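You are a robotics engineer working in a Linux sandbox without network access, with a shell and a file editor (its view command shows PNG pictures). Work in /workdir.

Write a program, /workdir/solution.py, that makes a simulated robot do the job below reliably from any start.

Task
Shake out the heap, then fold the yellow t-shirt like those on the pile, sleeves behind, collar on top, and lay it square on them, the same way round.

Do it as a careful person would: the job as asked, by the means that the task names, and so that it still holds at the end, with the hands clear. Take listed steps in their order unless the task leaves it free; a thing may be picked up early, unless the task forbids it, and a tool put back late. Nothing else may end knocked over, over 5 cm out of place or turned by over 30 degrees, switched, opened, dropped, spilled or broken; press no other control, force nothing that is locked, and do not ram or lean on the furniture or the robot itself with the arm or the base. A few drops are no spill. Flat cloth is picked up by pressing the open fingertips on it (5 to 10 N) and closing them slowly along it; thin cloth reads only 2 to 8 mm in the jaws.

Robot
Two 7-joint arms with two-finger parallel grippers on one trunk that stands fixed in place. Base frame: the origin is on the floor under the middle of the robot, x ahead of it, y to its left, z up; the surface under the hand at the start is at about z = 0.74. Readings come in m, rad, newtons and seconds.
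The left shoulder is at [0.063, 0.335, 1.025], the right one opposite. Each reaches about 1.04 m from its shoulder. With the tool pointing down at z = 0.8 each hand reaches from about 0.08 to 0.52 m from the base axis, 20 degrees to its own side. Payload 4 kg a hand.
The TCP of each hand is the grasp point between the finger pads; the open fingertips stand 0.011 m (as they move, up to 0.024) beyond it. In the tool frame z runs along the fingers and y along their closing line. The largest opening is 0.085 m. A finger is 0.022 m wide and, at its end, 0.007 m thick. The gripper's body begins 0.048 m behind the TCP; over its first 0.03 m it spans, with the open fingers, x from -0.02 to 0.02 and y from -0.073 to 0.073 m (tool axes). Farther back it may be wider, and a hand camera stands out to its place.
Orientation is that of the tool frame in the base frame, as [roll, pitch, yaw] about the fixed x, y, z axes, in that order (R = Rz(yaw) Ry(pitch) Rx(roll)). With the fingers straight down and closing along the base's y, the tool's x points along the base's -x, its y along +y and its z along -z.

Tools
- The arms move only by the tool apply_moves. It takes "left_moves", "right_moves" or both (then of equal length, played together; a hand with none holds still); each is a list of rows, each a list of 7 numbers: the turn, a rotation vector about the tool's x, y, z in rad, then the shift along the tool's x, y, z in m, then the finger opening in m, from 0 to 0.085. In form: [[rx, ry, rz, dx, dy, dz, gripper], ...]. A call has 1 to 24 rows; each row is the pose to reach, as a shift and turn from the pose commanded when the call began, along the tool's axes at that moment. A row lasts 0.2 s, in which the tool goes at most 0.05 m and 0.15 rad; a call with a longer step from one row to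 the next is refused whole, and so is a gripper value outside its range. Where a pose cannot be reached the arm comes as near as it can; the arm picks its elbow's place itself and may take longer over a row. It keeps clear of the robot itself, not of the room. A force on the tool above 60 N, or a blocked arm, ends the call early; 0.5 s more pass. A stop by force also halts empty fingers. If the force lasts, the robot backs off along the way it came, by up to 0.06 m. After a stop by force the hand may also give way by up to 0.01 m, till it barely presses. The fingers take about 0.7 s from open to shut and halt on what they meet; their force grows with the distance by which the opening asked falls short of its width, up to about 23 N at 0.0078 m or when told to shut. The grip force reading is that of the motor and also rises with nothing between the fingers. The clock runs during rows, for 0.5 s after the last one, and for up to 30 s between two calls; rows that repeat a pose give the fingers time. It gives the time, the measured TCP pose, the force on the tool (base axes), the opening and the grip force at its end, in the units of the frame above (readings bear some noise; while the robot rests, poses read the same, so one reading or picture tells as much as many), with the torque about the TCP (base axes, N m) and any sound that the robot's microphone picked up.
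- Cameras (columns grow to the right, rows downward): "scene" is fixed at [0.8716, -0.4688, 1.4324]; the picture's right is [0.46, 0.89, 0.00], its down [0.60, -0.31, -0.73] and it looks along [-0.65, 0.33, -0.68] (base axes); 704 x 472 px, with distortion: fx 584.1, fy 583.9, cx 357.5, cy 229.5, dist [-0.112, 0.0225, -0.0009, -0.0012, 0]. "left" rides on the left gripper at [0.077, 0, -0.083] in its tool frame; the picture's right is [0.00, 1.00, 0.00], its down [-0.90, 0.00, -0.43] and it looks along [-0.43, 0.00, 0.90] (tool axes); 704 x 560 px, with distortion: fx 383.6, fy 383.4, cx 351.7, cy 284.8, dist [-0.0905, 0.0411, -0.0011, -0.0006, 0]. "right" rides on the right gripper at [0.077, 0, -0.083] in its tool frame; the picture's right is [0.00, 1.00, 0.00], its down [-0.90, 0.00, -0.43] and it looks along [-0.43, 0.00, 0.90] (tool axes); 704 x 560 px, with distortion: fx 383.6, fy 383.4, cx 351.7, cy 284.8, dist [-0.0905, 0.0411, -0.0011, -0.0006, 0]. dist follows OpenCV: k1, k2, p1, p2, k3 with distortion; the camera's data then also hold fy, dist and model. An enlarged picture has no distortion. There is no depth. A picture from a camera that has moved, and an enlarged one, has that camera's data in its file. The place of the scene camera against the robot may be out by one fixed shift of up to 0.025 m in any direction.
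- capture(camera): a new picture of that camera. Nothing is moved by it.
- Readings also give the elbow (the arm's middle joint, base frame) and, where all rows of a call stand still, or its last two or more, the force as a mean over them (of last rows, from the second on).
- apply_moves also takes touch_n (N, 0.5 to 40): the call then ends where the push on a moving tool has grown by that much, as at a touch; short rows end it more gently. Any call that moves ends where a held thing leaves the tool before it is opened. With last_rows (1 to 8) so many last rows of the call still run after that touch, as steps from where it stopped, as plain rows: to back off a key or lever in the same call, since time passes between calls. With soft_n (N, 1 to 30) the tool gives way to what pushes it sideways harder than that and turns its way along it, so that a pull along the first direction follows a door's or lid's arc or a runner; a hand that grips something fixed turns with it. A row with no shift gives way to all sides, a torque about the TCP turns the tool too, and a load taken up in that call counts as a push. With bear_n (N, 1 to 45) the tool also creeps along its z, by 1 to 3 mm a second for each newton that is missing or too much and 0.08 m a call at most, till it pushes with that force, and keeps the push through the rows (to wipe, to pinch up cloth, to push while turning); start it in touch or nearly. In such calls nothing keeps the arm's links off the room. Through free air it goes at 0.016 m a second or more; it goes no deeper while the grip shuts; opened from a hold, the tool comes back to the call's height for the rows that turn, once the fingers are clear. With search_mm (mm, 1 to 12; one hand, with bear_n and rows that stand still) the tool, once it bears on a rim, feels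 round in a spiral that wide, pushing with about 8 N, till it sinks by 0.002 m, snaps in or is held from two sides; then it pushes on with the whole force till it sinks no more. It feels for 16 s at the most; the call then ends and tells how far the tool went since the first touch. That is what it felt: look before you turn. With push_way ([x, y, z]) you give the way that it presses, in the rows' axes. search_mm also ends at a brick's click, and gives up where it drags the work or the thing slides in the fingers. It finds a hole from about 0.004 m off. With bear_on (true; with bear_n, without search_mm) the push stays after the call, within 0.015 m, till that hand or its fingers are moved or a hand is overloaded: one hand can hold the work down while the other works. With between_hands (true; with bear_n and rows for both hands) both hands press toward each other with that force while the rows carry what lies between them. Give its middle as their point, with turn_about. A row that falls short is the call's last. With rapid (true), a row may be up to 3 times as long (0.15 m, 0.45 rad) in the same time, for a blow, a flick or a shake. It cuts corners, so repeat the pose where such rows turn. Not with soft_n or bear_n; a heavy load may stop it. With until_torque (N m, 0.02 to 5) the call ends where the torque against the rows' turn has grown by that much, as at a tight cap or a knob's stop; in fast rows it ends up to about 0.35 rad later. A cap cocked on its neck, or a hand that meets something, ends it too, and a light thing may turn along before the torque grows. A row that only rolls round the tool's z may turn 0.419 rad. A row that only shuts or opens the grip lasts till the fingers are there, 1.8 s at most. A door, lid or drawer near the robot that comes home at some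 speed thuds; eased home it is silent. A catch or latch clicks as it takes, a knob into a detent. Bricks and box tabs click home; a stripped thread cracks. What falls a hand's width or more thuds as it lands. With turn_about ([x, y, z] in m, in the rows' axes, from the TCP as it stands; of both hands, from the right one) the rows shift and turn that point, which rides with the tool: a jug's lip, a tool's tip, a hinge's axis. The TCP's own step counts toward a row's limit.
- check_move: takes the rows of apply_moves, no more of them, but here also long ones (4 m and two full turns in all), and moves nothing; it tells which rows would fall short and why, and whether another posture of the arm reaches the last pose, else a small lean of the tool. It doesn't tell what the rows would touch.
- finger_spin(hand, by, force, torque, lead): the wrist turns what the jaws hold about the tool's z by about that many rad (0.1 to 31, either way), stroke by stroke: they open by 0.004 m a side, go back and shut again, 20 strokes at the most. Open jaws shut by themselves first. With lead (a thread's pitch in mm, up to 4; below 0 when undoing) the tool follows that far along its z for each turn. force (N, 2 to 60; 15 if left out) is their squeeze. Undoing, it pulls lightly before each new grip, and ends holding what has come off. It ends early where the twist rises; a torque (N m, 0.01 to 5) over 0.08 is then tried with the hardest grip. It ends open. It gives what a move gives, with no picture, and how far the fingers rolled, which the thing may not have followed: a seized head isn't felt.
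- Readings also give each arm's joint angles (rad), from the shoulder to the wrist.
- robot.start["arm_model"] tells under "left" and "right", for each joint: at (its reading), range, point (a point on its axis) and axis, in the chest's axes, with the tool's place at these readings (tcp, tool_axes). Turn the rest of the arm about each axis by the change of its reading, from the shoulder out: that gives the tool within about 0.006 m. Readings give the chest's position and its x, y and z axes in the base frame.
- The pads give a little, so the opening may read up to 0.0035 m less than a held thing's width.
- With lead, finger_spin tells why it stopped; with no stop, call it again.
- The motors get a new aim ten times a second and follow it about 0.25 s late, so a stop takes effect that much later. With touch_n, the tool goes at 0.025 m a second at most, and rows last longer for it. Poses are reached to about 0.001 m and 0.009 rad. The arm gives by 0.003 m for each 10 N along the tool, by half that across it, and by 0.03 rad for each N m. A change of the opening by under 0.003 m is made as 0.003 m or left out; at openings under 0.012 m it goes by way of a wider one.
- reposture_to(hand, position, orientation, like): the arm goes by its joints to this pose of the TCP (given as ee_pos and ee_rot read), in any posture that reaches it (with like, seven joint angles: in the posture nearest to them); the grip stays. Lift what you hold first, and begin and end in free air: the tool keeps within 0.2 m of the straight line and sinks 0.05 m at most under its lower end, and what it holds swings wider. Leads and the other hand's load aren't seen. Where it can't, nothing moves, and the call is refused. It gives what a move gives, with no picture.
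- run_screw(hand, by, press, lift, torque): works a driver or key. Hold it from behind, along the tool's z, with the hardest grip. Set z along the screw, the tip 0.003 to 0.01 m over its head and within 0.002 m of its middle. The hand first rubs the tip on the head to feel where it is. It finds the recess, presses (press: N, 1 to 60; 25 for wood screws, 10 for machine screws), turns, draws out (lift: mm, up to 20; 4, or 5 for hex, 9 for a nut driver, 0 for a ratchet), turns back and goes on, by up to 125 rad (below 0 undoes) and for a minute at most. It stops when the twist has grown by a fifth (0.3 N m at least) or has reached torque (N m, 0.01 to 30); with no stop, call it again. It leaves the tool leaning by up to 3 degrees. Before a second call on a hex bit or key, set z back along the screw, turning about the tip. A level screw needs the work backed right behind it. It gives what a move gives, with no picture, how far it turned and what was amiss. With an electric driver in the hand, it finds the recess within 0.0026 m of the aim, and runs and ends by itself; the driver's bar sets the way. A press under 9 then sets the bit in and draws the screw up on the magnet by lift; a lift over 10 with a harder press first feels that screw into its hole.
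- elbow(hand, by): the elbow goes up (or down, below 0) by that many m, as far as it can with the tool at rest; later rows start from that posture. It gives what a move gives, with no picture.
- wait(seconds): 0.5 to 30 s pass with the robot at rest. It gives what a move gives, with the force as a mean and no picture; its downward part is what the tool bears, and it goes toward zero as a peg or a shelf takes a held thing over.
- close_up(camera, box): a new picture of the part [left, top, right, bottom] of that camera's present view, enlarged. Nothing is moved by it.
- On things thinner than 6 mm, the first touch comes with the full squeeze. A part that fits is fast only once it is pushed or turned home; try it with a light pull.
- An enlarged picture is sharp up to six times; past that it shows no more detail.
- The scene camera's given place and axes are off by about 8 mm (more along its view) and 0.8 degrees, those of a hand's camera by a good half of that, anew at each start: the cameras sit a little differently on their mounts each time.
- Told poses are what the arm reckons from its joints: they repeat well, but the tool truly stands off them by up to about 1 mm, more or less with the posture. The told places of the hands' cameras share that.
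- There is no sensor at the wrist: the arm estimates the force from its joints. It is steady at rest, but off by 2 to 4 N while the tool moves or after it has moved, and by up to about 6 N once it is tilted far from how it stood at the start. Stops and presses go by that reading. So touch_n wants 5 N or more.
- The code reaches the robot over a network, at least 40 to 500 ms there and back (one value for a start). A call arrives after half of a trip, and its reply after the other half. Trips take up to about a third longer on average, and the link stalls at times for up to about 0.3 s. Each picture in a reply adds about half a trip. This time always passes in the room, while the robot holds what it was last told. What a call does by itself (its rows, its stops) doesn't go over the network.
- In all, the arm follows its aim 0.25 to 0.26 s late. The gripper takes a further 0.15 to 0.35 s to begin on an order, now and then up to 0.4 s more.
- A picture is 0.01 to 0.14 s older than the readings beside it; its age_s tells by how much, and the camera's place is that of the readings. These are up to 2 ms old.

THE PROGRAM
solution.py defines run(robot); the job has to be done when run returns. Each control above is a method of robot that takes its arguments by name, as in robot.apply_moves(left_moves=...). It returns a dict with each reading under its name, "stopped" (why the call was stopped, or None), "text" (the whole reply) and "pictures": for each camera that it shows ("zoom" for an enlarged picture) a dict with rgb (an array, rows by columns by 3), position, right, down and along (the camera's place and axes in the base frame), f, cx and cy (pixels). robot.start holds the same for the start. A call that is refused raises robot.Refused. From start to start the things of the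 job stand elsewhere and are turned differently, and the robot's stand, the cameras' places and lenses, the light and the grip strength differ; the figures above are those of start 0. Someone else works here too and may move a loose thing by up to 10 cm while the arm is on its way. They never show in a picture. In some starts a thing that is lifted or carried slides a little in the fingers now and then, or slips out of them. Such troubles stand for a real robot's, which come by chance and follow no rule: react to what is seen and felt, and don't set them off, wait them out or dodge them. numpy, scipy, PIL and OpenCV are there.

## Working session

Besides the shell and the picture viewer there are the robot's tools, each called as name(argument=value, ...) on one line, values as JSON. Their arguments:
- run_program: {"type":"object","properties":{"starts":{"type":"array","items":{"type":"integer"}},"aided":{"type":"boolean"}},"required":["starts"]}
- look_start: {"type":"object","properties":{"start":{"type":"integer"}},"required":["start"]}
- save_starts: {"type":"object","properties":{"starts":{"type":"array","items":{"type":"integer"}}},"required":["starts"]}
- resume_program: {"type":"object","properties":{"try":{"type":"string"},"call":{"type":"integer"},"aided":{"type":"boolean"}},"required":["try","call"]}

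Start 0 reads:
t: 0.0
left_ee_pos: [0.5424, -0.0346, 1.0845]
left_ee_rot: [-3.14, -0.002, -3.14]
left_ft_force: [0.0, 0.0, 0.0]
left_torque: [0.0, 0.0, 0.0]
left_gripper_width: 0.0853
left_finger_force: 0.0
left_joint angles: [0.576, 0.803, -0.258, 0.541, 0.188, 1.81, 2.426]
left_elbow: [0.3159, 0.17, 1.3181]
right_ee_pos: [0.4125, -0.4727, 1.0926]
right_ee_rot: [3.141, 0.002, -3.142]
right_ft_force: [0.0, 0.0, 0.0]
right_torque: [0.0, 0.0, 0.0]
right_gripper_width: 0.0853
right_finger_force: 0.1
right_joint angles: [0.323, 0.197, 0.887, 1.553, -0.154, 1.463, -2.573]
right_elbow: [0.145, -0.3099, 1.4361]
chest position: [0.0001, -0.0002, 1.0247]
chest axes: [[1.0, 0.0, 0.0], [0.0, 1.0, 0.0], [0.0, 0.0, 1.0]]
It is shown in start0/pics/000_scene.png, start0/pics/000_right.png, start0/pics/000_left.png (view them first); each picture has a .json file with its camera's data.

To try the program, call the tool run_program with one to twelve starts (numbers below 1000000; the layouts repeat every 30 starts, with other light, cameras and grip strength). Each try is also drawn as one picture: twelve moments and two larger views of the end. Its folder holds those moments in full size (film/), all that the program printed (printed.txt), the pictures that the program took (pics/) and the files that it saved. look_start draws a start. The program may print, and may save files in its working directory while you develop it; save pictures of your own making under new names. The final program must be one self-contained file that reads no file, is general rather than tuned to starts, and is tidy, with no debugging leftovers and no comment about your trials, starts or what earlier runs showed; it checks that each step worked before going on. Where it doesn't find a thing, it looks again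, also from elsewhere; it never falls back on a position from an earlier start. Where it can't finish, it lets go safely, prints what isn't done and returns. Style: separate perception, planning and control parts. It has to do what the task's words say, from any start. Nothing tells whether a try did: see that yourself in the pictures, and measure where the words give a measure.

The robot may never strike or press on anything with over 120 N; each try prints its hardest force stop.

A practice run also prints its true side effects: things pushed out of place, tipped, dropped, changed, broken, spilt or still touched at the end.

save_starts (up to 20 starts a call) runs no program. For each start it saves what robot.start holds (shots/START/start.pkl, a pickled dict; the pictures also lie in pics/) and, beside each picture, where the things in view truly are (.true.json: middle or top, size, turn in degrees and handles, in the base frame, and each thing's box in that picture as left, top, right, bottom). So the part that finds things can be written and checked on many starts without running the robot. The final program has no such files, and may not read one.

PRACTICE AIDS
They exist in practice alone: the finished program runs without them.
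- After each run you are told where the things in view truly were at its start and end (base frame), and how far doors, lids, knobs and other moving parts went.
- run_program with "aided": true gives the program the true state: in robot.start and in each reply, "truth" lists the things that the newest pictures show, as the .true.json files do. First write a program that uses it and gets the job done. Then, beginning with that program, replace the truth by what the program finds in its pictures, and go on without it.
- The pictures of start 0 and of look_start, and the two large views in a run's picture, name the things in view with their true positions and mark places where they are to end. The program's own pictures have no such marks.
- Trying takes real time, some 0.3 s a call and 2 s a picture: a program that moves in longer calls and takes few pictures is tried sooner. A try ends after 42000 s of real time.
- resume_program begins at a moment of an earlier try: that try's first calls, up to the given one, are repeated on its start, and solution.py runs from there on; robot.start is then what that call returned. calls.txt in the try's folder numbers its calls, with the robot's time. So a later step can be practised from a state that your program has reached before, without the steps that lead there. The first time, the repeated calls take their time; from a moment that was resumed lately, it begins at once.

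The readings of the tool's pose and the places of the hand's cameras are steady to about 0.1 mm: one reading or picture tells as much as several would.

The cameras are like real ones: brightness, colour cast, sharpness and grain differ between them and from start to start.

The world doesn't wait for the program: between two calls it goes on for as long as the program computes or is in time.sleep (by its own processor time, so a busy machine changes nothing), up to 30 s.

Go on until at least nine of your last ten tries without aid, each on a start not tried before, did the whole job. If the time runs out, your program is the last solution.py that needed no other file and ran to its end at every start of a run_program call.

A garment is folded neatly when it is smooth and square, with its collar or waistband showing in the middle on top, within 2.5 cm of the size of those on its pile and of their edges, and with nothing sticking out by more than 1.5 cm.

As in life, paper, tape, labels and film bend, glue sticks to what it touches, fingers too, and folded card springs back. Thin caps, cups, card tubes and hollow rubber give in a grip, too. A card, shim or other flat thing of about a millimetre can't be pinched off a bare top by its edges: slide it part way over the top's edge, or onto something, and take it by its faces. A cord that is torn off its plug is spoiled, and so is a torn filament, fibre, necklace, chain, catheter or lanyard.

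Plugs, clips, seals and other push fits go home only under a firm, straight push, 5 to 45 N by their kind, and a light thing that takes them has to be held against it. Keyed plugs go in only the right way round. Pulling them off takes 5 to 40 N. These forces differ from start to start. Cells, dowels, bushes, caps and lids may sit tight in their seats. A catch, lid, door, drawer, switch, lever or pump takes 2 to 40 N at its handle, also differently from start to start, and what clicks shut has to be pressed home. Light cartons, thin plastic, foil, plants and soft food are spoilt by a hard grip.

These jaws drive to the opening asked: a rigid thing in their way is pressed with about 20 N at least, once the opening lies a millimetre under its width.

```bash
cd /workdir; ls -laR . | head -50; cat start0/pics/*.json; nproc; free -g; python3 -c "import cv2, scipy, numpy; print(cv2.__version__, scipy.__version__, numpy.__version__)"; pip list 2>/dev/null
```

```text
.:
total 16
drwxr-xr-x  4 agent agent 4096 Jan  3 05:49 .
drwxr-xr-x 22 root  root  4096 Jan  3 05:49 ..
drwxr-xr-x  2 agent agent 4096 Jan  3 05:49 pics
drwxr-xr-x  3 agent agent 4096 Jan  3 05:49 start0

./pics:
total 8
drwxr-xr-x 2 agent agent 4096 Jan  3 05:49 .
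drwxr-xr-x 4 agent agent 4096 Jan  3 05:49 ..

./start0:
total 12
drwxr-xr-x 3 agent agent 4096 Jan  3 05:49 .
drwxr-xr-x 4 agent agent 4096 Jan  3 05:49 ..
drwxr-xr-x 2 agent agent 4096 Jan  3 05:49 pics

./start0/pics:
total 1356
drwxr-xr-x 2 agent agent   4096 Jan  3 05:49 .
drwxr-xr-x 3 agent agent   4096 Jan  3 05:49 ..
-rw-r--r-- 1 agent agent    270 Jan  1  1970 000_left.json
-rw-r--r-- 1 agent agent 439035 Jan  1  1970 000_left.png
-rw-r--r-- 1 agent agent    275 Jan  1  1970 000_right.json
-rw-r--r-- 1 agent agent 459326 Jan  1  1970 000_right.png
-rw-r--r-- 1 agent agent    276 Jan  1  1970 000_scene.json
-rw-r--r-- 1 agent agent 462439 Jan  1  1970 000_scene.png
{"position": [0.4663, -0.0345, 1.1674], "right": [-0.004, 1.0, -0.002], "down": [0.9033, 0.0044, 0.429], "along": [0.429, 0.0, -0.9033], "f": 383.6, "cx": 351.7, "cy": 284.8, "fy": 383.4, "dist": [-0.0905, 0.0411, -0.0011, -0.0006, 0], "model": "radial", "age_s": 0.056}{"position": [0.3361, -0.473, 1.1755], "right": [-0.0008, 1.0, 0.0002], "down": [0.9024, 0.0007, 0.4309], "along": [0.4309, 0.0004, -0.9024], "f": 383.6, "cx": 351.7, "cy": 284.8, "fy": 383.4, "dist": [-0.0905, 0.0411, -0.0011, -0.0006, 0], "model": "radial", "age_s": 0.023}{"position": [0.8716, -0.4688, 1.4324], "right": [0.4552, 0.8904, 0.0], "down": [0.604, -0.3088, -0.7347], "along": [-0.6542, 0.3344, -0.6784], "f": 584.1, "cx": 357.5, "cy": 229.5, "fy": 583.9, "dist": [-0.112, 0.0225, -0.0009, -0.0012, 0], "model": "radial", "age_s": 0.043}2
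               total        used        free      shared  buff/cache   available
Mem:               3           0           3           0           0           3
Swap:              0           0           0
4.12.0 1.16.1 2.3.5
```

View /workdir/start0/pics/000_scene.png

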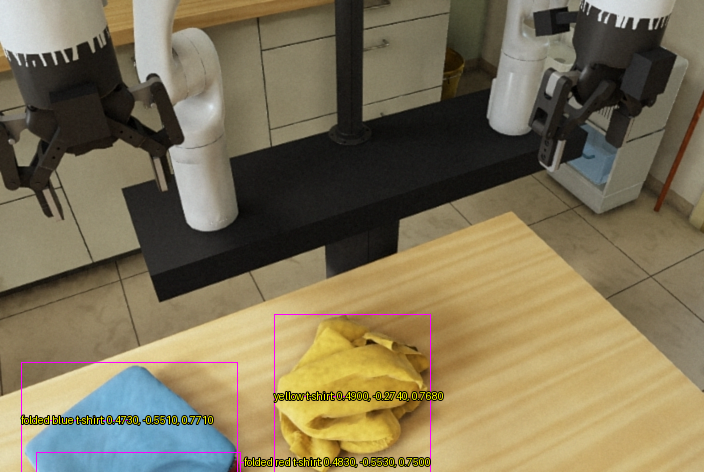

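View /workdir/start0/pics/000_right.png

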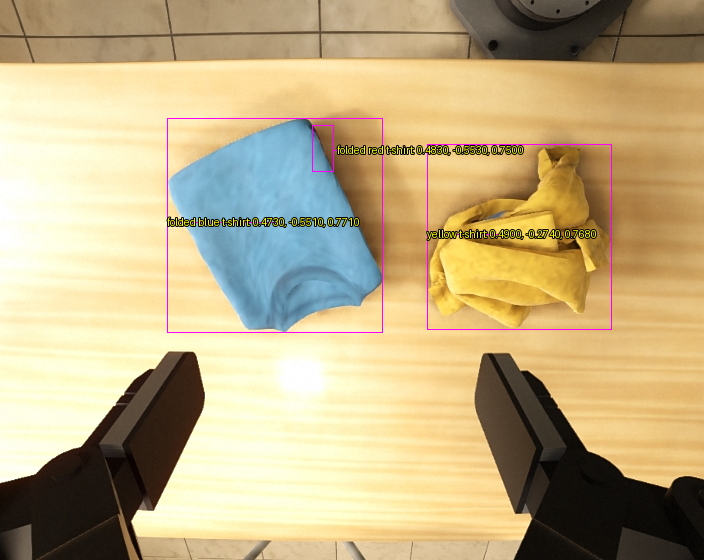

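View /workdir/start0/pics/000_left.png

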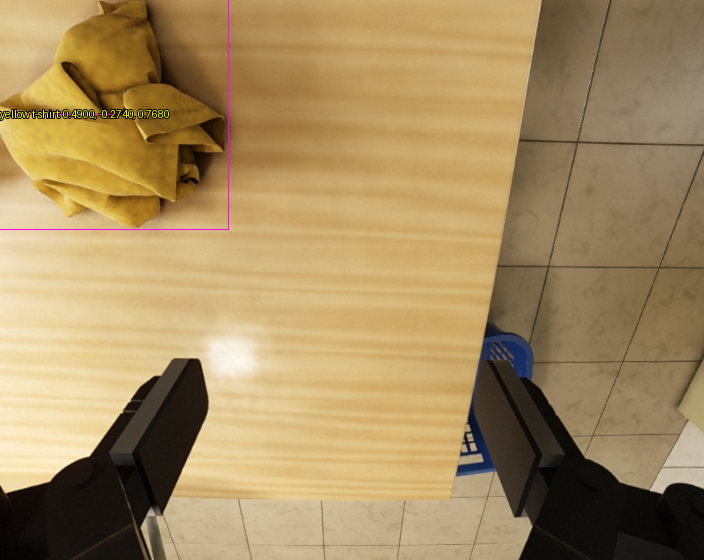

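save_starts(starts=[0,1,2,3,4,5,6,7,8,9,10,11,12,13,14,15,16,17,18,19])

```text
shots/0: start.pkl, pics/000_scene.true.json, pics/000_right.true.json, pics/000_left.true.json
shots/1: start.pkl, pics/000_scene.true.json, pics/000_right.true.json, pics/000_left.true.json
shots/2: start.pkl, pics/000_scene.true.json, pics/000_right.true.json, pics/000_left.true.json
shots/3: start.pkl, pics/000_scene.true.json, pics/000_right.true.json, pics/000_left.true.json
shots/4: start.pkl, pics/000_scene.true.json, pics/000_right.true.json, pics/000_left.true.json
shots/5: start.pkl, pics/000_scene.true.json, pics/000_right.true.json, pics/000_left.true.json
shots/6: start.pkl, pics/000_scene.true.json, pics/000_right.true.json, pics/000_left.true.json
shots/7: start.pkl, pics/000_scene.true.json, pics/000_right.true.json, pics/000_left.true.json
shots/8: start.pkl, pics/000_scene.true.json, pics/000_right.true.json, pics/000_left.true.json
shots/9: start.pkl, pics/000_scene.true.json, pics/000_right.true.json, pics/000_left.true.json
shots/10: start.pkl, pics/000_scene.true.json, pics/000_right.true.json, pics/000_left.true.json
shots/11: start.pkl, pics/000_scene.true.json, pics/000_right.true.json, pics/000_left.true.json
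shots/12: start.pkl, pics/000_scene.true.json, pics/000_right.true.json, pics/000_left.true.json
shots/13: start.pkl, pics/000_scene.true.json, pics/000_right.true.json, pics/000_left.true.json
shots/14: start.pkl, pics/000_scene.true.json, pics/000_right.true.json, pics/000_left.true.json
shots/15: start.pkl, pics/000_scene.true.json, pics/000_right.true.json, pics/000_left.true.json
shots/16: start.pkl, pics/000_scene.true.json, pics/000_right.true.json, pics/000_left.true.json
shots/17: start.pkl, pics/000_scene.true.json, pics/000_right.true.json, pics/000_left.true.json
shots/18: start.pkl, pics/000_scene.true.json, pics/000_right.true.json, pics/000_left.true.json
shots/19: start.pkl, pics/000_scene.true.json, pics/000_right.true.json, pics/000_left.true.json
```

look_start(start=1)

```text
t: 0.0
left_ee_pos: [0.5332, -0.1046, 1.0089]
left_ee_rot: [3.141, 0.0, -3.14]
left_ft_force: [0.0, 0.0, 0.0]
left_torque: [0.0, 0.0, 0.0]
left_gripper_width: 0.0851
left_finger_force: 0.1
left_joint angles: [0.731, 0.901, -0.037, 0.567, 0.028, 1.674, 2.389]
left_elbow: [0.309, 0.1139, 1.286]
right_ee_pos: [0.4858, -0.5051, 1.0459]
right_ee_rot: [-3.142, 0.002, -3.14]
right_ft_force: [0.0, 0.0, 0.0]
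right_torque: [0.0, 0.0, 0.0]
right_gripper_width: 0.0851
right_finger_force: 0.1
right_joint angles: [0.101, 0.426, 0.766, 1.419, -0.295, 1.414, -2.475]
right_elbow: [0.237, -0.319, 1.4058]
chest position: [-0.0, 0.0, 1.0248]
chest axes: [[1.0, 0.0, 0.0], [0.0, 1.0, 0.0], [0.0, 0.0, 1.0]]
pictures: runs/002_start1/pics/000_scene.png, runs/002_start1/pics/000_right.png, runs/002_start1/pics/000_left.png
```

View /workdir/pics/all_right.png

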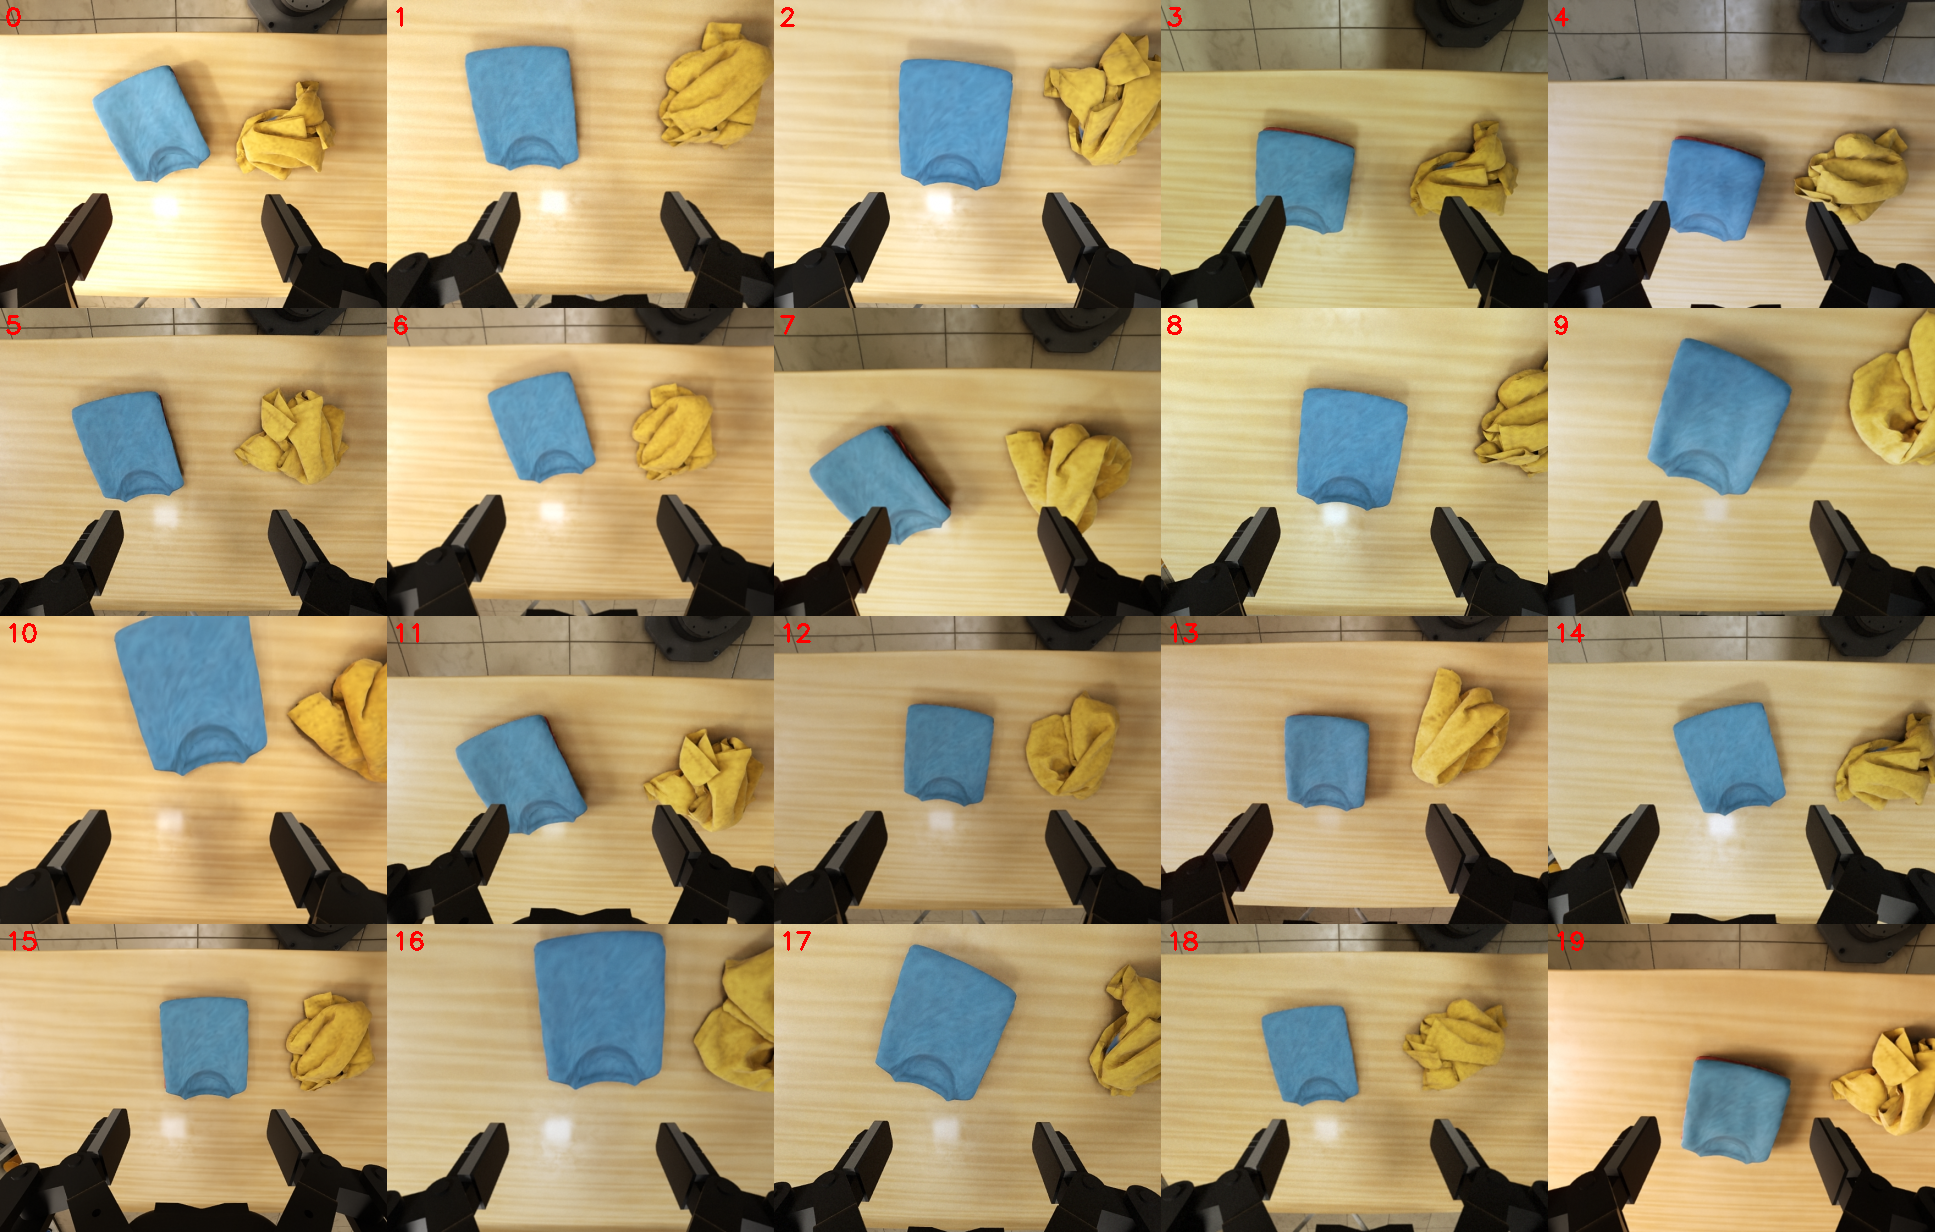

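View /workdir/pics/all_scene.png

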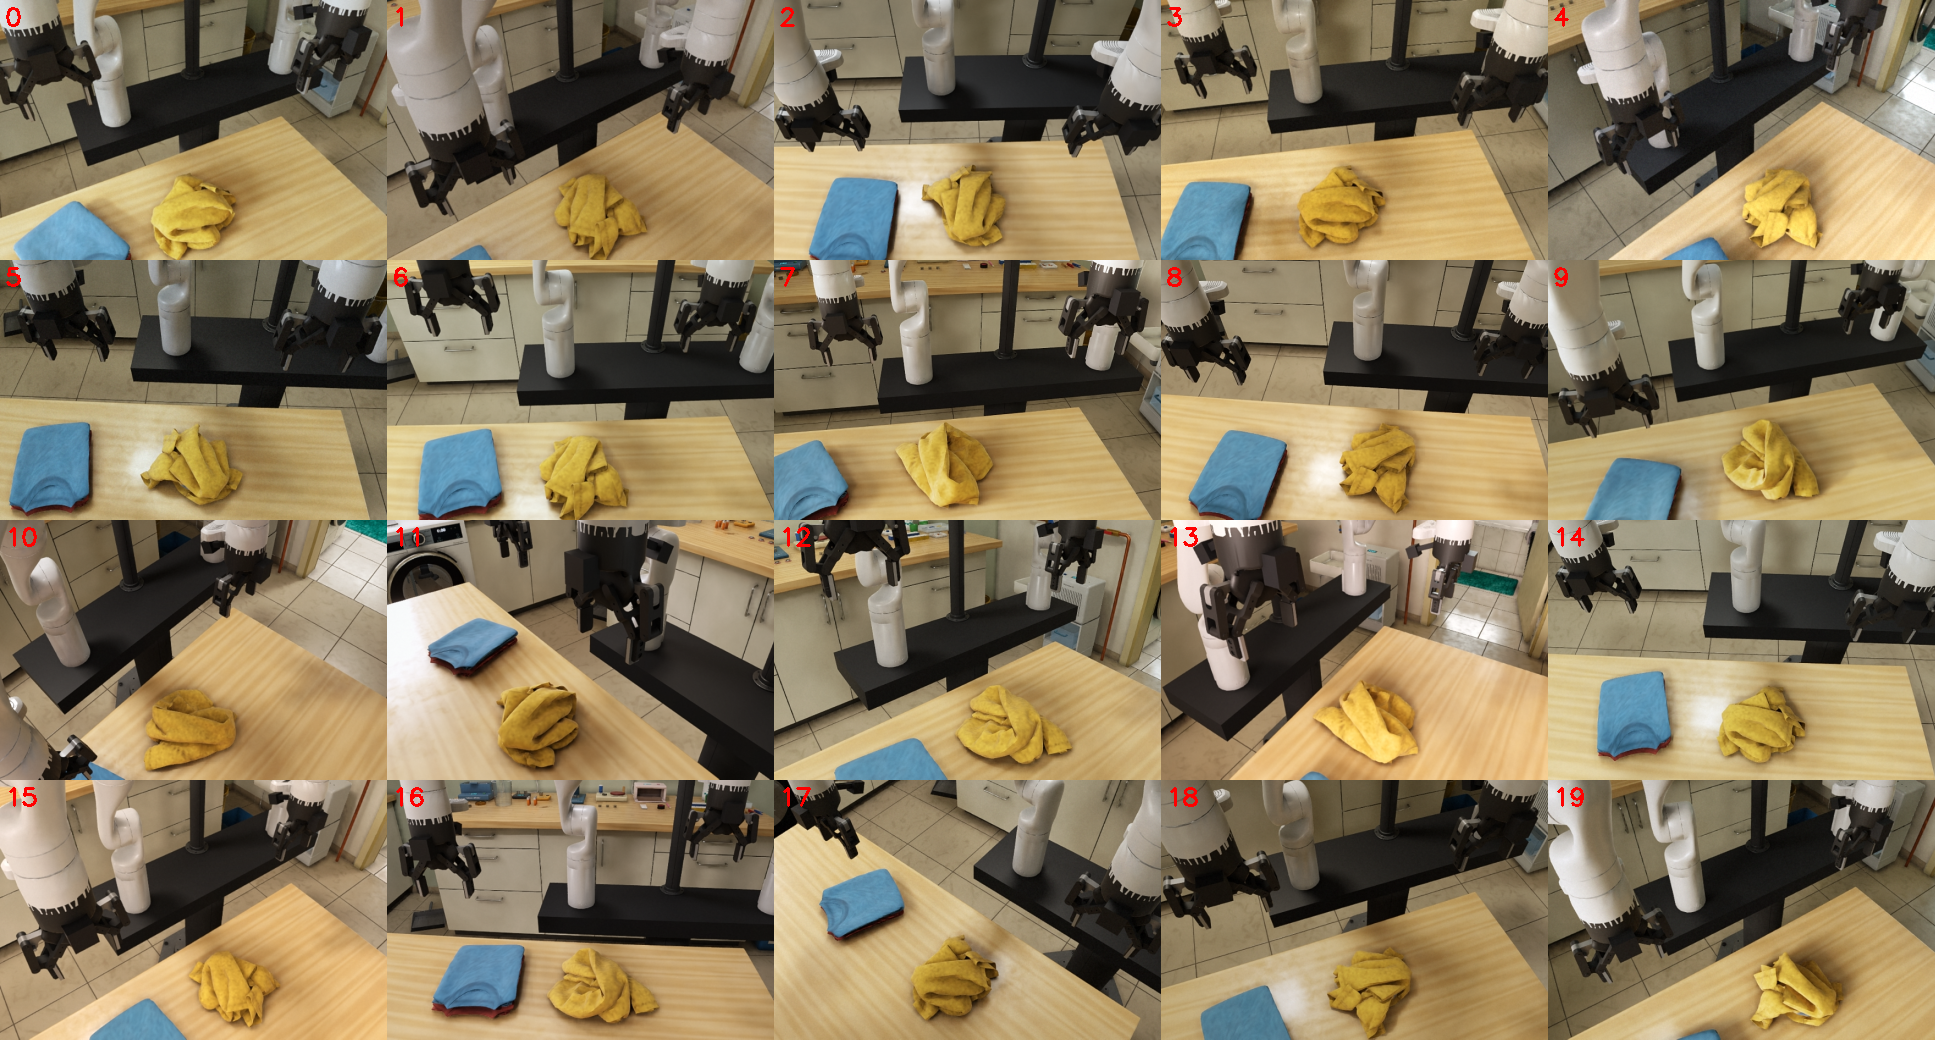

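View /workdir/pics/all_left.png

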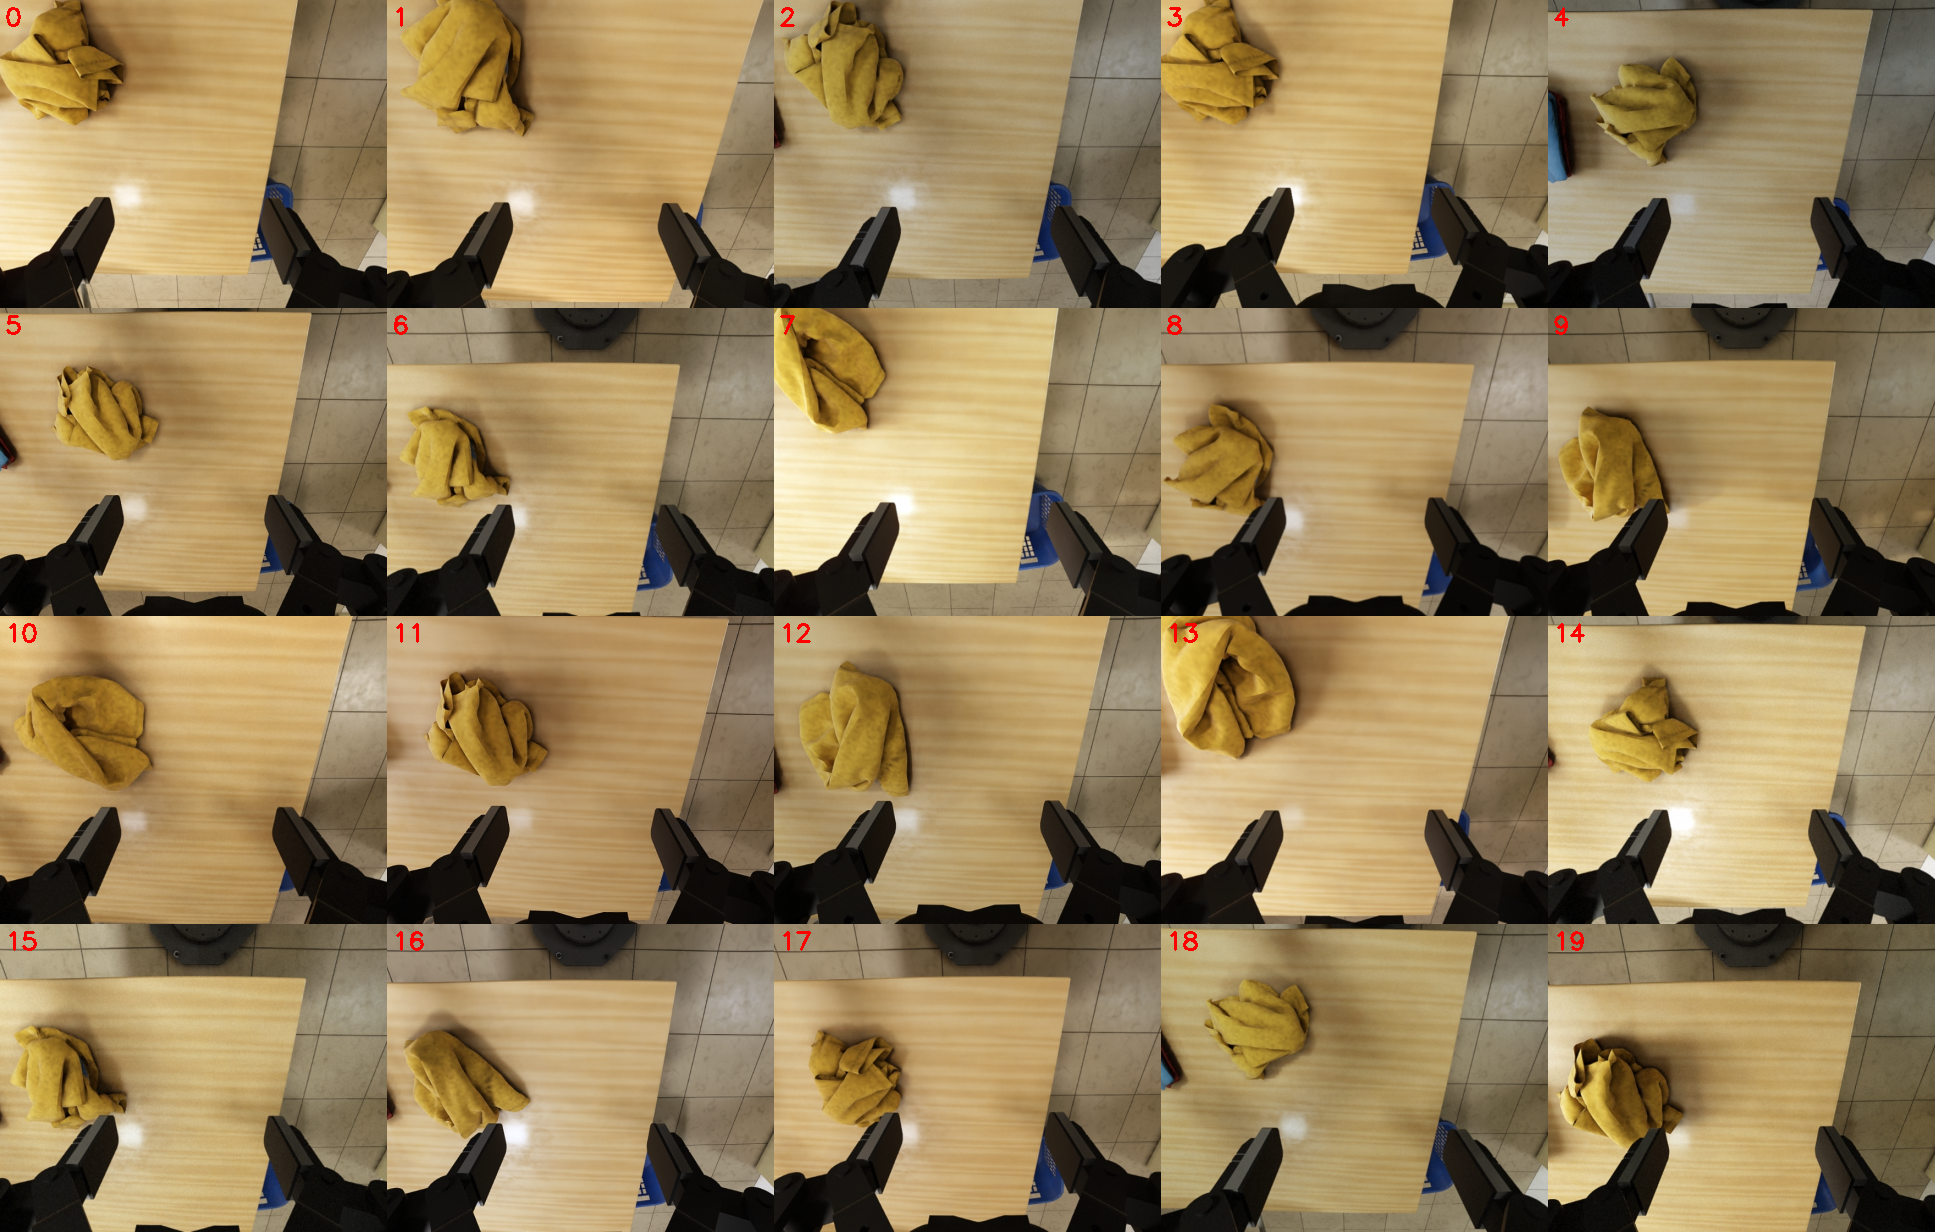

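```bash
cd /workdir; python3 - <<'E'
import json,pickle
for i in range(20):
    d=pickle.load(open(f'shots/{i}/start.pkl','rb'));p=d['pictures']
    t=json.load(open(f'shots/{i}/pics/000_right.true.json'))['things']
    print(i,'scene',p['scene']['position'],p['scene']['f'],'hand f',p['right']['f'],p['left']['f'],d['chest position'])
    for x in t:
        if 'yellow' in x['name']: print('    Y',x['centre'],x['top_z'],x['lies_open'],x['neck'])
        elif 'blue' in x['name']: print('    B',x['centre'],x['size'],x['yaw'],x['foot_top_z'])
E
```

```text
0 scene [ 0.8716 -0.4688  1.4324] 584.1 hand f 383.6 383.6 [0.0001, -0.0002, 1.0247]
    Y [0.49, -0.274, 0.768] 0.813 0.2 [0.391, -0.25, 0.742]
    B [0.473, -0.551, 0.771] [0.189, 0.229, 0.021] -68.0 [0.761, 0.782]
1 scene [ 0.7892 -0.5419  1.426 ] 584.1 hand f 383.6 383.6 [-0.0, 0.0, 1.0248]
    Y [0.471, -0.276, 0.768] 0.813 0.2 [0.547, -0.208, 0.742]
    B [0.503, -0.609, 0.771] [0.189, 0.229, 0.021] -88.0 [0.761, 0.782]
2 scene [ 0.8185 -0.2746  1.5237] 584.1 hand f 383.6 383.6 [0.0001, -0.0001, 1.0248]
    Y [0.485, -0.261, 0.768] 0.813 0.2 [0.453, -0.357, 0.742]
    B [0.528, -0.525, 0.771] [0.189, 0.229, 0.021] -96.0 [0.761, 0.782]
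3 scene [ 0.8762 -0.2894  1.4819] 584.1 hand f 383.6 383.6 [0.0, 0.0001, 1.0247]
    Y [0.49, -0.274, 0.768] 0.813 0.2 [0.39, -0.256, 0.742]
    B [0.503, -0.588, 0.771] [0.189, 0.229, 0.021] -101.0 [0.761, 0.782]
4 scene [ 0.7131 -0.6058  1.4203] 584.1 hand f 383.6 383.6 [0.0, 0.0, 1.0248]
    Y [0.469, -0.268, 0.768] 0.813 0.2 [0.571, -0.271, 0.742]
    B [0.505, -0.546, 0.771] [0.189, 0.229, 0.021] -104.0 [0.761, 0.782]
5 scene [ 0.7985 -0.2353  1.4695] 584.1 hand f 383.6 383.6 [-0.0, 0.0001, 1.0249]
    Y [0.478, -0.259, 0.768] 0.813 0.2 [0.515, -0.354, 0.742]
    B [0.498, -0.59, 0.771] [0.189, 0.229, 0.021] -80.0 [0.761, 0.782]
6 scene [ 0.9001 -0.2836  1.3952] 584.1 hand f 383.6 383.6 [0.0, 0.0, 1.0248]
    Y [0.473, -0.278, 0.768] 0.813 0.2 [0.523, -0.19, 0.742]
    B [0.461, -0.559, 0.771] [0.189, 0.229, 0.021] -76.0 [0.761, 0.782]
7 scene [ 0.9906 -0.2916  1.3482] 584.1 hand f 383.6 383.6 [-0.0001, 0.0001, 1.0248]
    Y [0.469, -0.283, 0.767] 0.816 0.24 [0.574, -0.263, 0.743]
    B [0.498, -0.611, 0.771] [0.189, 0.229, 0.021] -62.0 [0.761, 0.782]
8 scene [ 0.842  -0.2933  1.4841] 584.1 hand f 383.6 383.6 [-0.0001, -0.0001, 1.0249]
    Y [0.47, -0.273, 0.768] 0.813 0.21 [0.56, -0.225, 0.742]
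    B [0.534, -0.605, 0.771] [0.189, 0.229, 0.021] -99.0 [0.761, 0.782]
9 scene [ 0.8846 -0.4285  1.4403] 584.1 hand f 383.6 383.6 [0.0, -0.0001, 1.0247]
    Y [0.494, -0.261, 0.767] 0.816 0.24 [0.388, -0.248, 0.743]
    B [0.533, -0.588, 0.771] [0.189, 0.229, 0.021] -113.0 [0.761, 0.782]
10 scene [ 0.7242 -0.5236  1.5034] 584.1 hand f 383.6 383.6 [0.0001, -0.0001, 1.0248]
    Y [0.477, -0.287, 0.767] 0.816 0.24 [0.558, -0.216, 0.743]
    B [0.453, -0.568, 0.771] [0.189, 0.229, 0.021] -76.0 [0.761, 0.782]
11 scene [0.6929 0.1731 1.287 ] 584.1 hand f 383.6 383.6 [-0.0, -0.0, 1.0249]
    Y [0.48, -0.259, 0.768] 0.813 0.2 [0.5, -0.359, 0.742]
    B [0.473, -0.607, 0.771] [0.189, 0.229, 0.021] -70.0 [0.761, 0.782]
12 scene [ 0.8527 -0.6569  1.2786] 584.1 hand f 383.6 383.6 [-0.0, -0.0001, 1.0249]
    Y [0.496, -0.264, 0.767] 0.816 0.24 [0.393, -0.232, 0.743]
    B [0.502, -0.545, 0.771] [0.189, 0.229, 0.021] -99.0 [0.761, 0.782]
13 scene [ 0.7023 -0.7285  1.3481] 584.1 hand f 383.6 383.6 [0.0001, 0.0, 1.0248]
    Y [0.463, -0.274, 0.767] 0.816 0.24 [0.56, -0.32, 0.743]
    B [0.536, -0.548, 0.771] [0.189, 0.229, 0.021] -95.0 [0.761, 0.782]
14 scene [ 0.8021 -0.2951  1.5181] 584.1 hand f 383.6 383.6 [0.0001, -0.0001, 1.0248]
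    Y [0.49, -0.275, 0.768] 0.813 0.2 [0.393, -0.244, 0.742]
    B [0.479, -0.601, 0.771] [0.189, 0.229, 0.021] -76.0 [0.761, 0.782]
15 scene [ 0.7202 -0.5948  1.5098] 584.1 hand f 383.6 383.6 [0.0002, 0.0001, 1.0248]
    Y [0.474, -0.279, 0.768] 0.813 0.21 [0.516, -0.186, 0.742]
    B [0.488, -0.551, 0.771] [0.189, 0.229, 0.021] -88.0 [0.761, 0.782]
16 scene [ 1.0153 -0.2662  1.2771] 584.1 hand f 383.6 383.6 [-0.0001, 0.0001, 1.0248]
    Y [0.487, -0.255, 0.767] 0.816 0.24 [0.391, -0.303, 0.743]
    B [0.475, -0.53, 0.771] [0.189, 0.229, 0.021] -86.0 [0.761, 0.782]
17 scene [ 0.7174 -0.0278  1.5121] 584.1 hand f 383.6 383.6 [-0.0002, -0.0, 1.0249]
    Y [0.49, -0.265, 0.768] 0.813 0.2 [0.409, -0.327, 0.742]
    B [0.488, -0.612, 0.771] [0.189, 0.229, 0.021] -113.0 [0.761, 0.782]
18 scene [ 0.7527 -0.3982  1.5045] 584.1 hand f 383.6 383.6 [0.0, 0.0, 1.025]
    Y [0.47, -0.265, 0.768] 0.813 0.21 [0.568, -0.293, 0.742]
    B [0.501, -0.574, 0.771] [0.189, 0.229, 0.021] -83.0 [0.761, 0.782]
19 scene [ 0.722  -0.557   1.4672] 584.1 hand f 383.6 383.6 [0.0, 0.0001, 1.025]
    Y [0.481, -0.259, 0.768] 0.813 0.2 [0.493, -0.36, 0.742]
    B [0.545, -0.567, 0.771] [0.189, 0.229, 0.021] -102.0 [0.761, 0.782]
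```

View /workdir/runs/002_start1/pics/000_right.png

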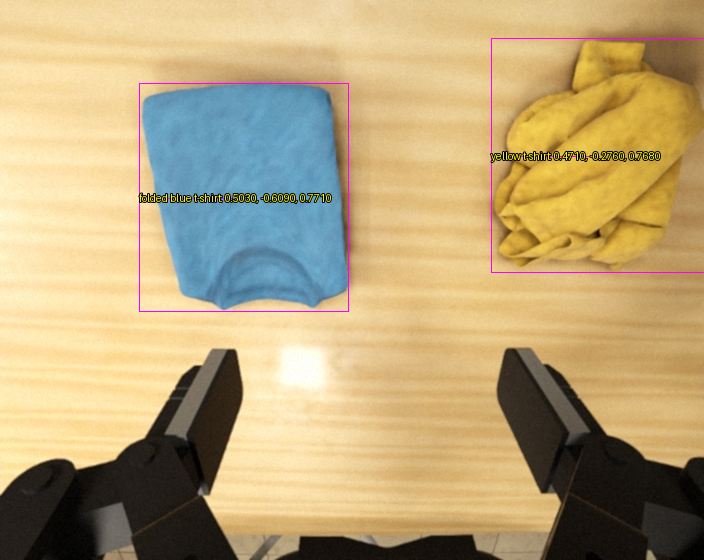

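```bash
mkdir -p /workdir/dev; cd /workdir; cat > dev/base.py <<'E'
import time, pickle
import cv2
import numpy as np
from scipy.spatial.transform import Rotation as Rot, Slerp

HANDS = ("left", "right")
OPEN = 0.085


def unit(v):
    v = np.asarray(v, float)
    return v / (np.linalg.norm(v) + 1e-12)


def tool_frame(along, closing):
    z = unit(along)
    y = unit(np.asarray(closing, float) - z * np.dot(closing, z))
    return np.column_stack([np.cross(y, z), y, z])


def down(yaw=0.0):
    return tool_frame([0, 0, -1], [-np.sin(yaw), np.cos(yaw), 0])


class Cam:
    def __init__(self, pic):
        self.rgb = np.asarray(pic["rgb"])
        self.p = np.asarray(pic["position"], float)
        self.R = np.column_stack([pic["right"], pic["down"], pic["along"]]).astype(float)
        self.K = np.array([[pic["f"], 0, pic["cx"]], [0, pic.get("fy", pic["f"]), pic["cy"]], [0, 0, 1.0]])
        self.dist = np.asarray(pic.get("dist", np.zeros(5)), float)

    def project(self, P):
        P = np.asarray(P, float)
        q = (P - self.p) @ self.R
        z = np.maximum(q[..., 2], 1e-3)
        x, y = q[..., 0] / z, q[..., 1] / z
        k1, k2, p1, p2, k3 = self.dist
        r2 = np.minimum(x * x + y * y, 4.0)
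        g = 1 + r2 * (k1 + r2 * (k2 + r2 * k3))
        xd = x * g + 2 * p1 * x * y + p2 * (r2 + 2 * x * x)
        yd = y * g + p1 * (r2 + 2 * y * y) + 2 * p2 * x * y
        return np.stack([self.K[0, 0] * xd + self.K[0, 2], self.K[1, 1] * yd + self.K[1, 2]], -1)

    def rays(self, px):
        px = np.asarray(px, float)
        n = cv2.undistortPoints(px.reshape(-1, 1, 2), self.K, self.dist).reshape(-1, 2)
        d = np.column_stack([n, np.ones(len(n))]) @ self.R.T
        return (d / np.linalg.norm(d, axis=1, keepdims=True)).reshape(px.shape[:-1] + (3,))

    def on_plane(self, px, z):
        d = self.rays(px)
        return self.p + d * ((z - self.p[2]) / d[..., 2])[..., None]

    def ortho(self, z, x0, x1, y0, y1, res):
        X, Y = np.meshgrid(np.arange(x0, x1, res), np.arange(y0, y1, res), indexing="ij")
        uv = self.project(np.stack([X, Y, np.full_like(X, z)], -1)).astype(np.float32)
        return cv2.remap(self.rgb, uv[..., 0], uv[..., 1], cv2.INTER_LINEAR)


class Bot:
    def __init__(self, robot):
        self.r = robot
        self.last = robot.start
        self.grip = {h: (OPEN if self.last[h + "_gripper_width"] > 0.08 else (0.0 if self.last[h + "_finger_force"] > 5 else self.last[h + "_gripper_width"])) for h in HANDS}
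        self.n = 0
        self.t0 = time.time()

    def pos(self, h):
        return np.array(self.last[h + "_ee_pos"], float)

    def rot(self, h):
        return Rot.from_euler("xyz", self.last[h + "_ee_rot"]).as_matrix()

    def log(self, tag):
        L = self.last
        print(f"{tag}: t={L['t']:.1f} real={time.time()-self.t0:.0f} stop={L['stopped']}", *[f"{h[0]} p={np.round(L[h+'_ee_pos'],3).tolist()} F={L[h+'_ft_force']} w={L[h+'_gripper_width']}" for h in HANDS], flush=True)

    def play(self, tracks, tag="", **kw):
        n = max(len(t) for t in tracks.values())
        tracks = {h: list(t) + [t[-1]] * (n - len(t)) for h, t in tracks.items()}
        for i in range(0, n, 24):
            args = {}
            for h, t in tracks.items():
                p0, R0 = self.pos(h), self.rot(h)
                args[h + "_moves"] = [[*map(float, Rot.from_matrix(R0.T @ R).as_rotvec()), *map(float, R0.T @ (p - p0)), float(g)] for p, R, g in t[i:i + 24]]
                self.grip[h] = t[i:i + 24][-1][2]
            self.last = self.r.apply_moves(**args, **kw)
            self.log(tag)
            if self.last["stopped"]:
                break
        return self.last

    def path(self, legs, step=0.045, turn=0.135):
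        cur = {h: (self.pos(h), self.rot(h), self.grip[h]) for h in HANDS if any(h in l for l in legs)}
        tracks = {h: [] for h in cur}
        for leg in legs:
            goal = {h: tuple(c if v is None else v for c, v in zip(cur[h], (list(leg.get(h, ())) + [None] * 3)[:3])) for h in cur}
            n = leg.get("n", 1)
            for h in cur:
                n = max(n, int(np.ceil(np.linalg.norm(goal[h][0] - cur[h][0]) / leg.get("step", step))), int(np.ceil(Rot.from_matrix(cur[h][1].T @ goal[h][1]).magnitude() / turn)))
            for h in cur:
                rv = Rot.from_matrix(cur[h][1].T @ goal[h][1]).as_rotvec()
                for k in range(1, n + 1):
                    s = k / n
                    tracks[h].append((cur[h][0] + s * (goal[h][0] - cur[h][0]), cur[h][1] @ Rot.from_rotvec(s * rv).as_matrix(), min(OPEN, max(0, cur[h][2] + s * (goal[h][2] - cur[h][2])))))
                cur[h] = (np.array(goal[h][0], float), goal[h][1], goal[h][2])
        return tracks

    def go(self, *legs, tag="", **kw):
        if kw.get("rapid"):
            return self.play(self.path(legs, 0.14, 0.42), tag, **kw)
        return self.play(self.path(legs), tag, **kw)

    def snap(self, cam, tag=""):
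        r = self.r.capture(camera=cam)
        self.n += 1
        pickle.dump({"pic": r["pictures"][cam], "truth": r.get("truth"), "state": {k: v for k, v in self.last.items() if k not in ("pictures", "text", "truth")}}, open(f"s{self.n:03d}_{cam}_{tag}.pkl", "wb"))
        print("snap", self.n, cam, tag, f"real={time.time()-self.t0:.0f}", [{k: t.get(k) for k in ("own_corners", "neck", "lies_open")} for t in (r.get("truth") or []) if "yellow" in t["name"]] if isinstance(r.get("truth"), list) else r.get("truth"), flush=True)
        self.truth = r.get("truth")
        return Cam(r["pictures"][cam])
E
cat > dev/e1.py <<'E'

def run(robot):
    b = Bot(robot)
    print(robot.start.get("truth"))
    b.go({"right": ([0.49, -0.28, 0.87], down(), 0.06), "left": ([0.5, 0.1, 1.15], down())}, tag="over")
    print(b.last["text"], list(b.last.keys()), list(b.last["pictures"].keys()))
    b.go({"right": ([0.49, -0.28, 0.79],)}, {"right": (None, None, 0.0), "n": 5}, {"right": (), "n": 2}, tag="grab")
    b.go({"right": ([0.52, -0.15, 1.40], tool_frame([1, 0.3, -0.5], [0, 1, 0]))}, tag="lift")
    print(b.last["text"])
    b.snap("scene")
    b.go({"left": ([0.45, 0.25, 1.15], tool_frame([0.1, -1, -0.5], [-1, 0, 0]))}, tag="look")
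    b.snap("left")
    b.last = robot.wait(seconds=2); b.log("wait")
    b.snap("left")
E
cat dev/base.py dev/e1.py > solution.py
python3 - <<'E'
import sys; sys.path.insert(0,'/workdir/dev')
from base import *
rows=[]
for i in (0,11):
    d=pickle.load(open(f'/workdir/shots/{i}/start.pkl','rb'))
    ims=[]
    for c in ('right','left'):
        o=Cam(d['pictures'][c]).ortho(0.74,0.1,1.2,-1.4,0.4,0.002)[...,::-1].copy()
        for x in np.arange(0.1,1.2,0.1): cv2.line(o,(0,int((x-.1)/.002)),(900,int((x-.1)/.002)),(255,0,0),1); cv2.putText(o,f'{x:.1f}',(0,int((x-.1)/.002)),0,.5,(0,0,255))
        for y in np.arange(-1.4,.4,0.1): cv2.line(o,(int((y+1.4)/.002),0),(int((y+1.4)/.002),600),(255,0,0),1); cv2.putText(o,f'{y:.1f}',(int((y+1.4)/.002),12),0,.4,(0,0,255))
        ims.append(o)
    rows.append(np.hstack(ims))
cv2.imwrite('/workdir/pics/o.png',np.vstack(rows))
E
```

```text
(no output)
```

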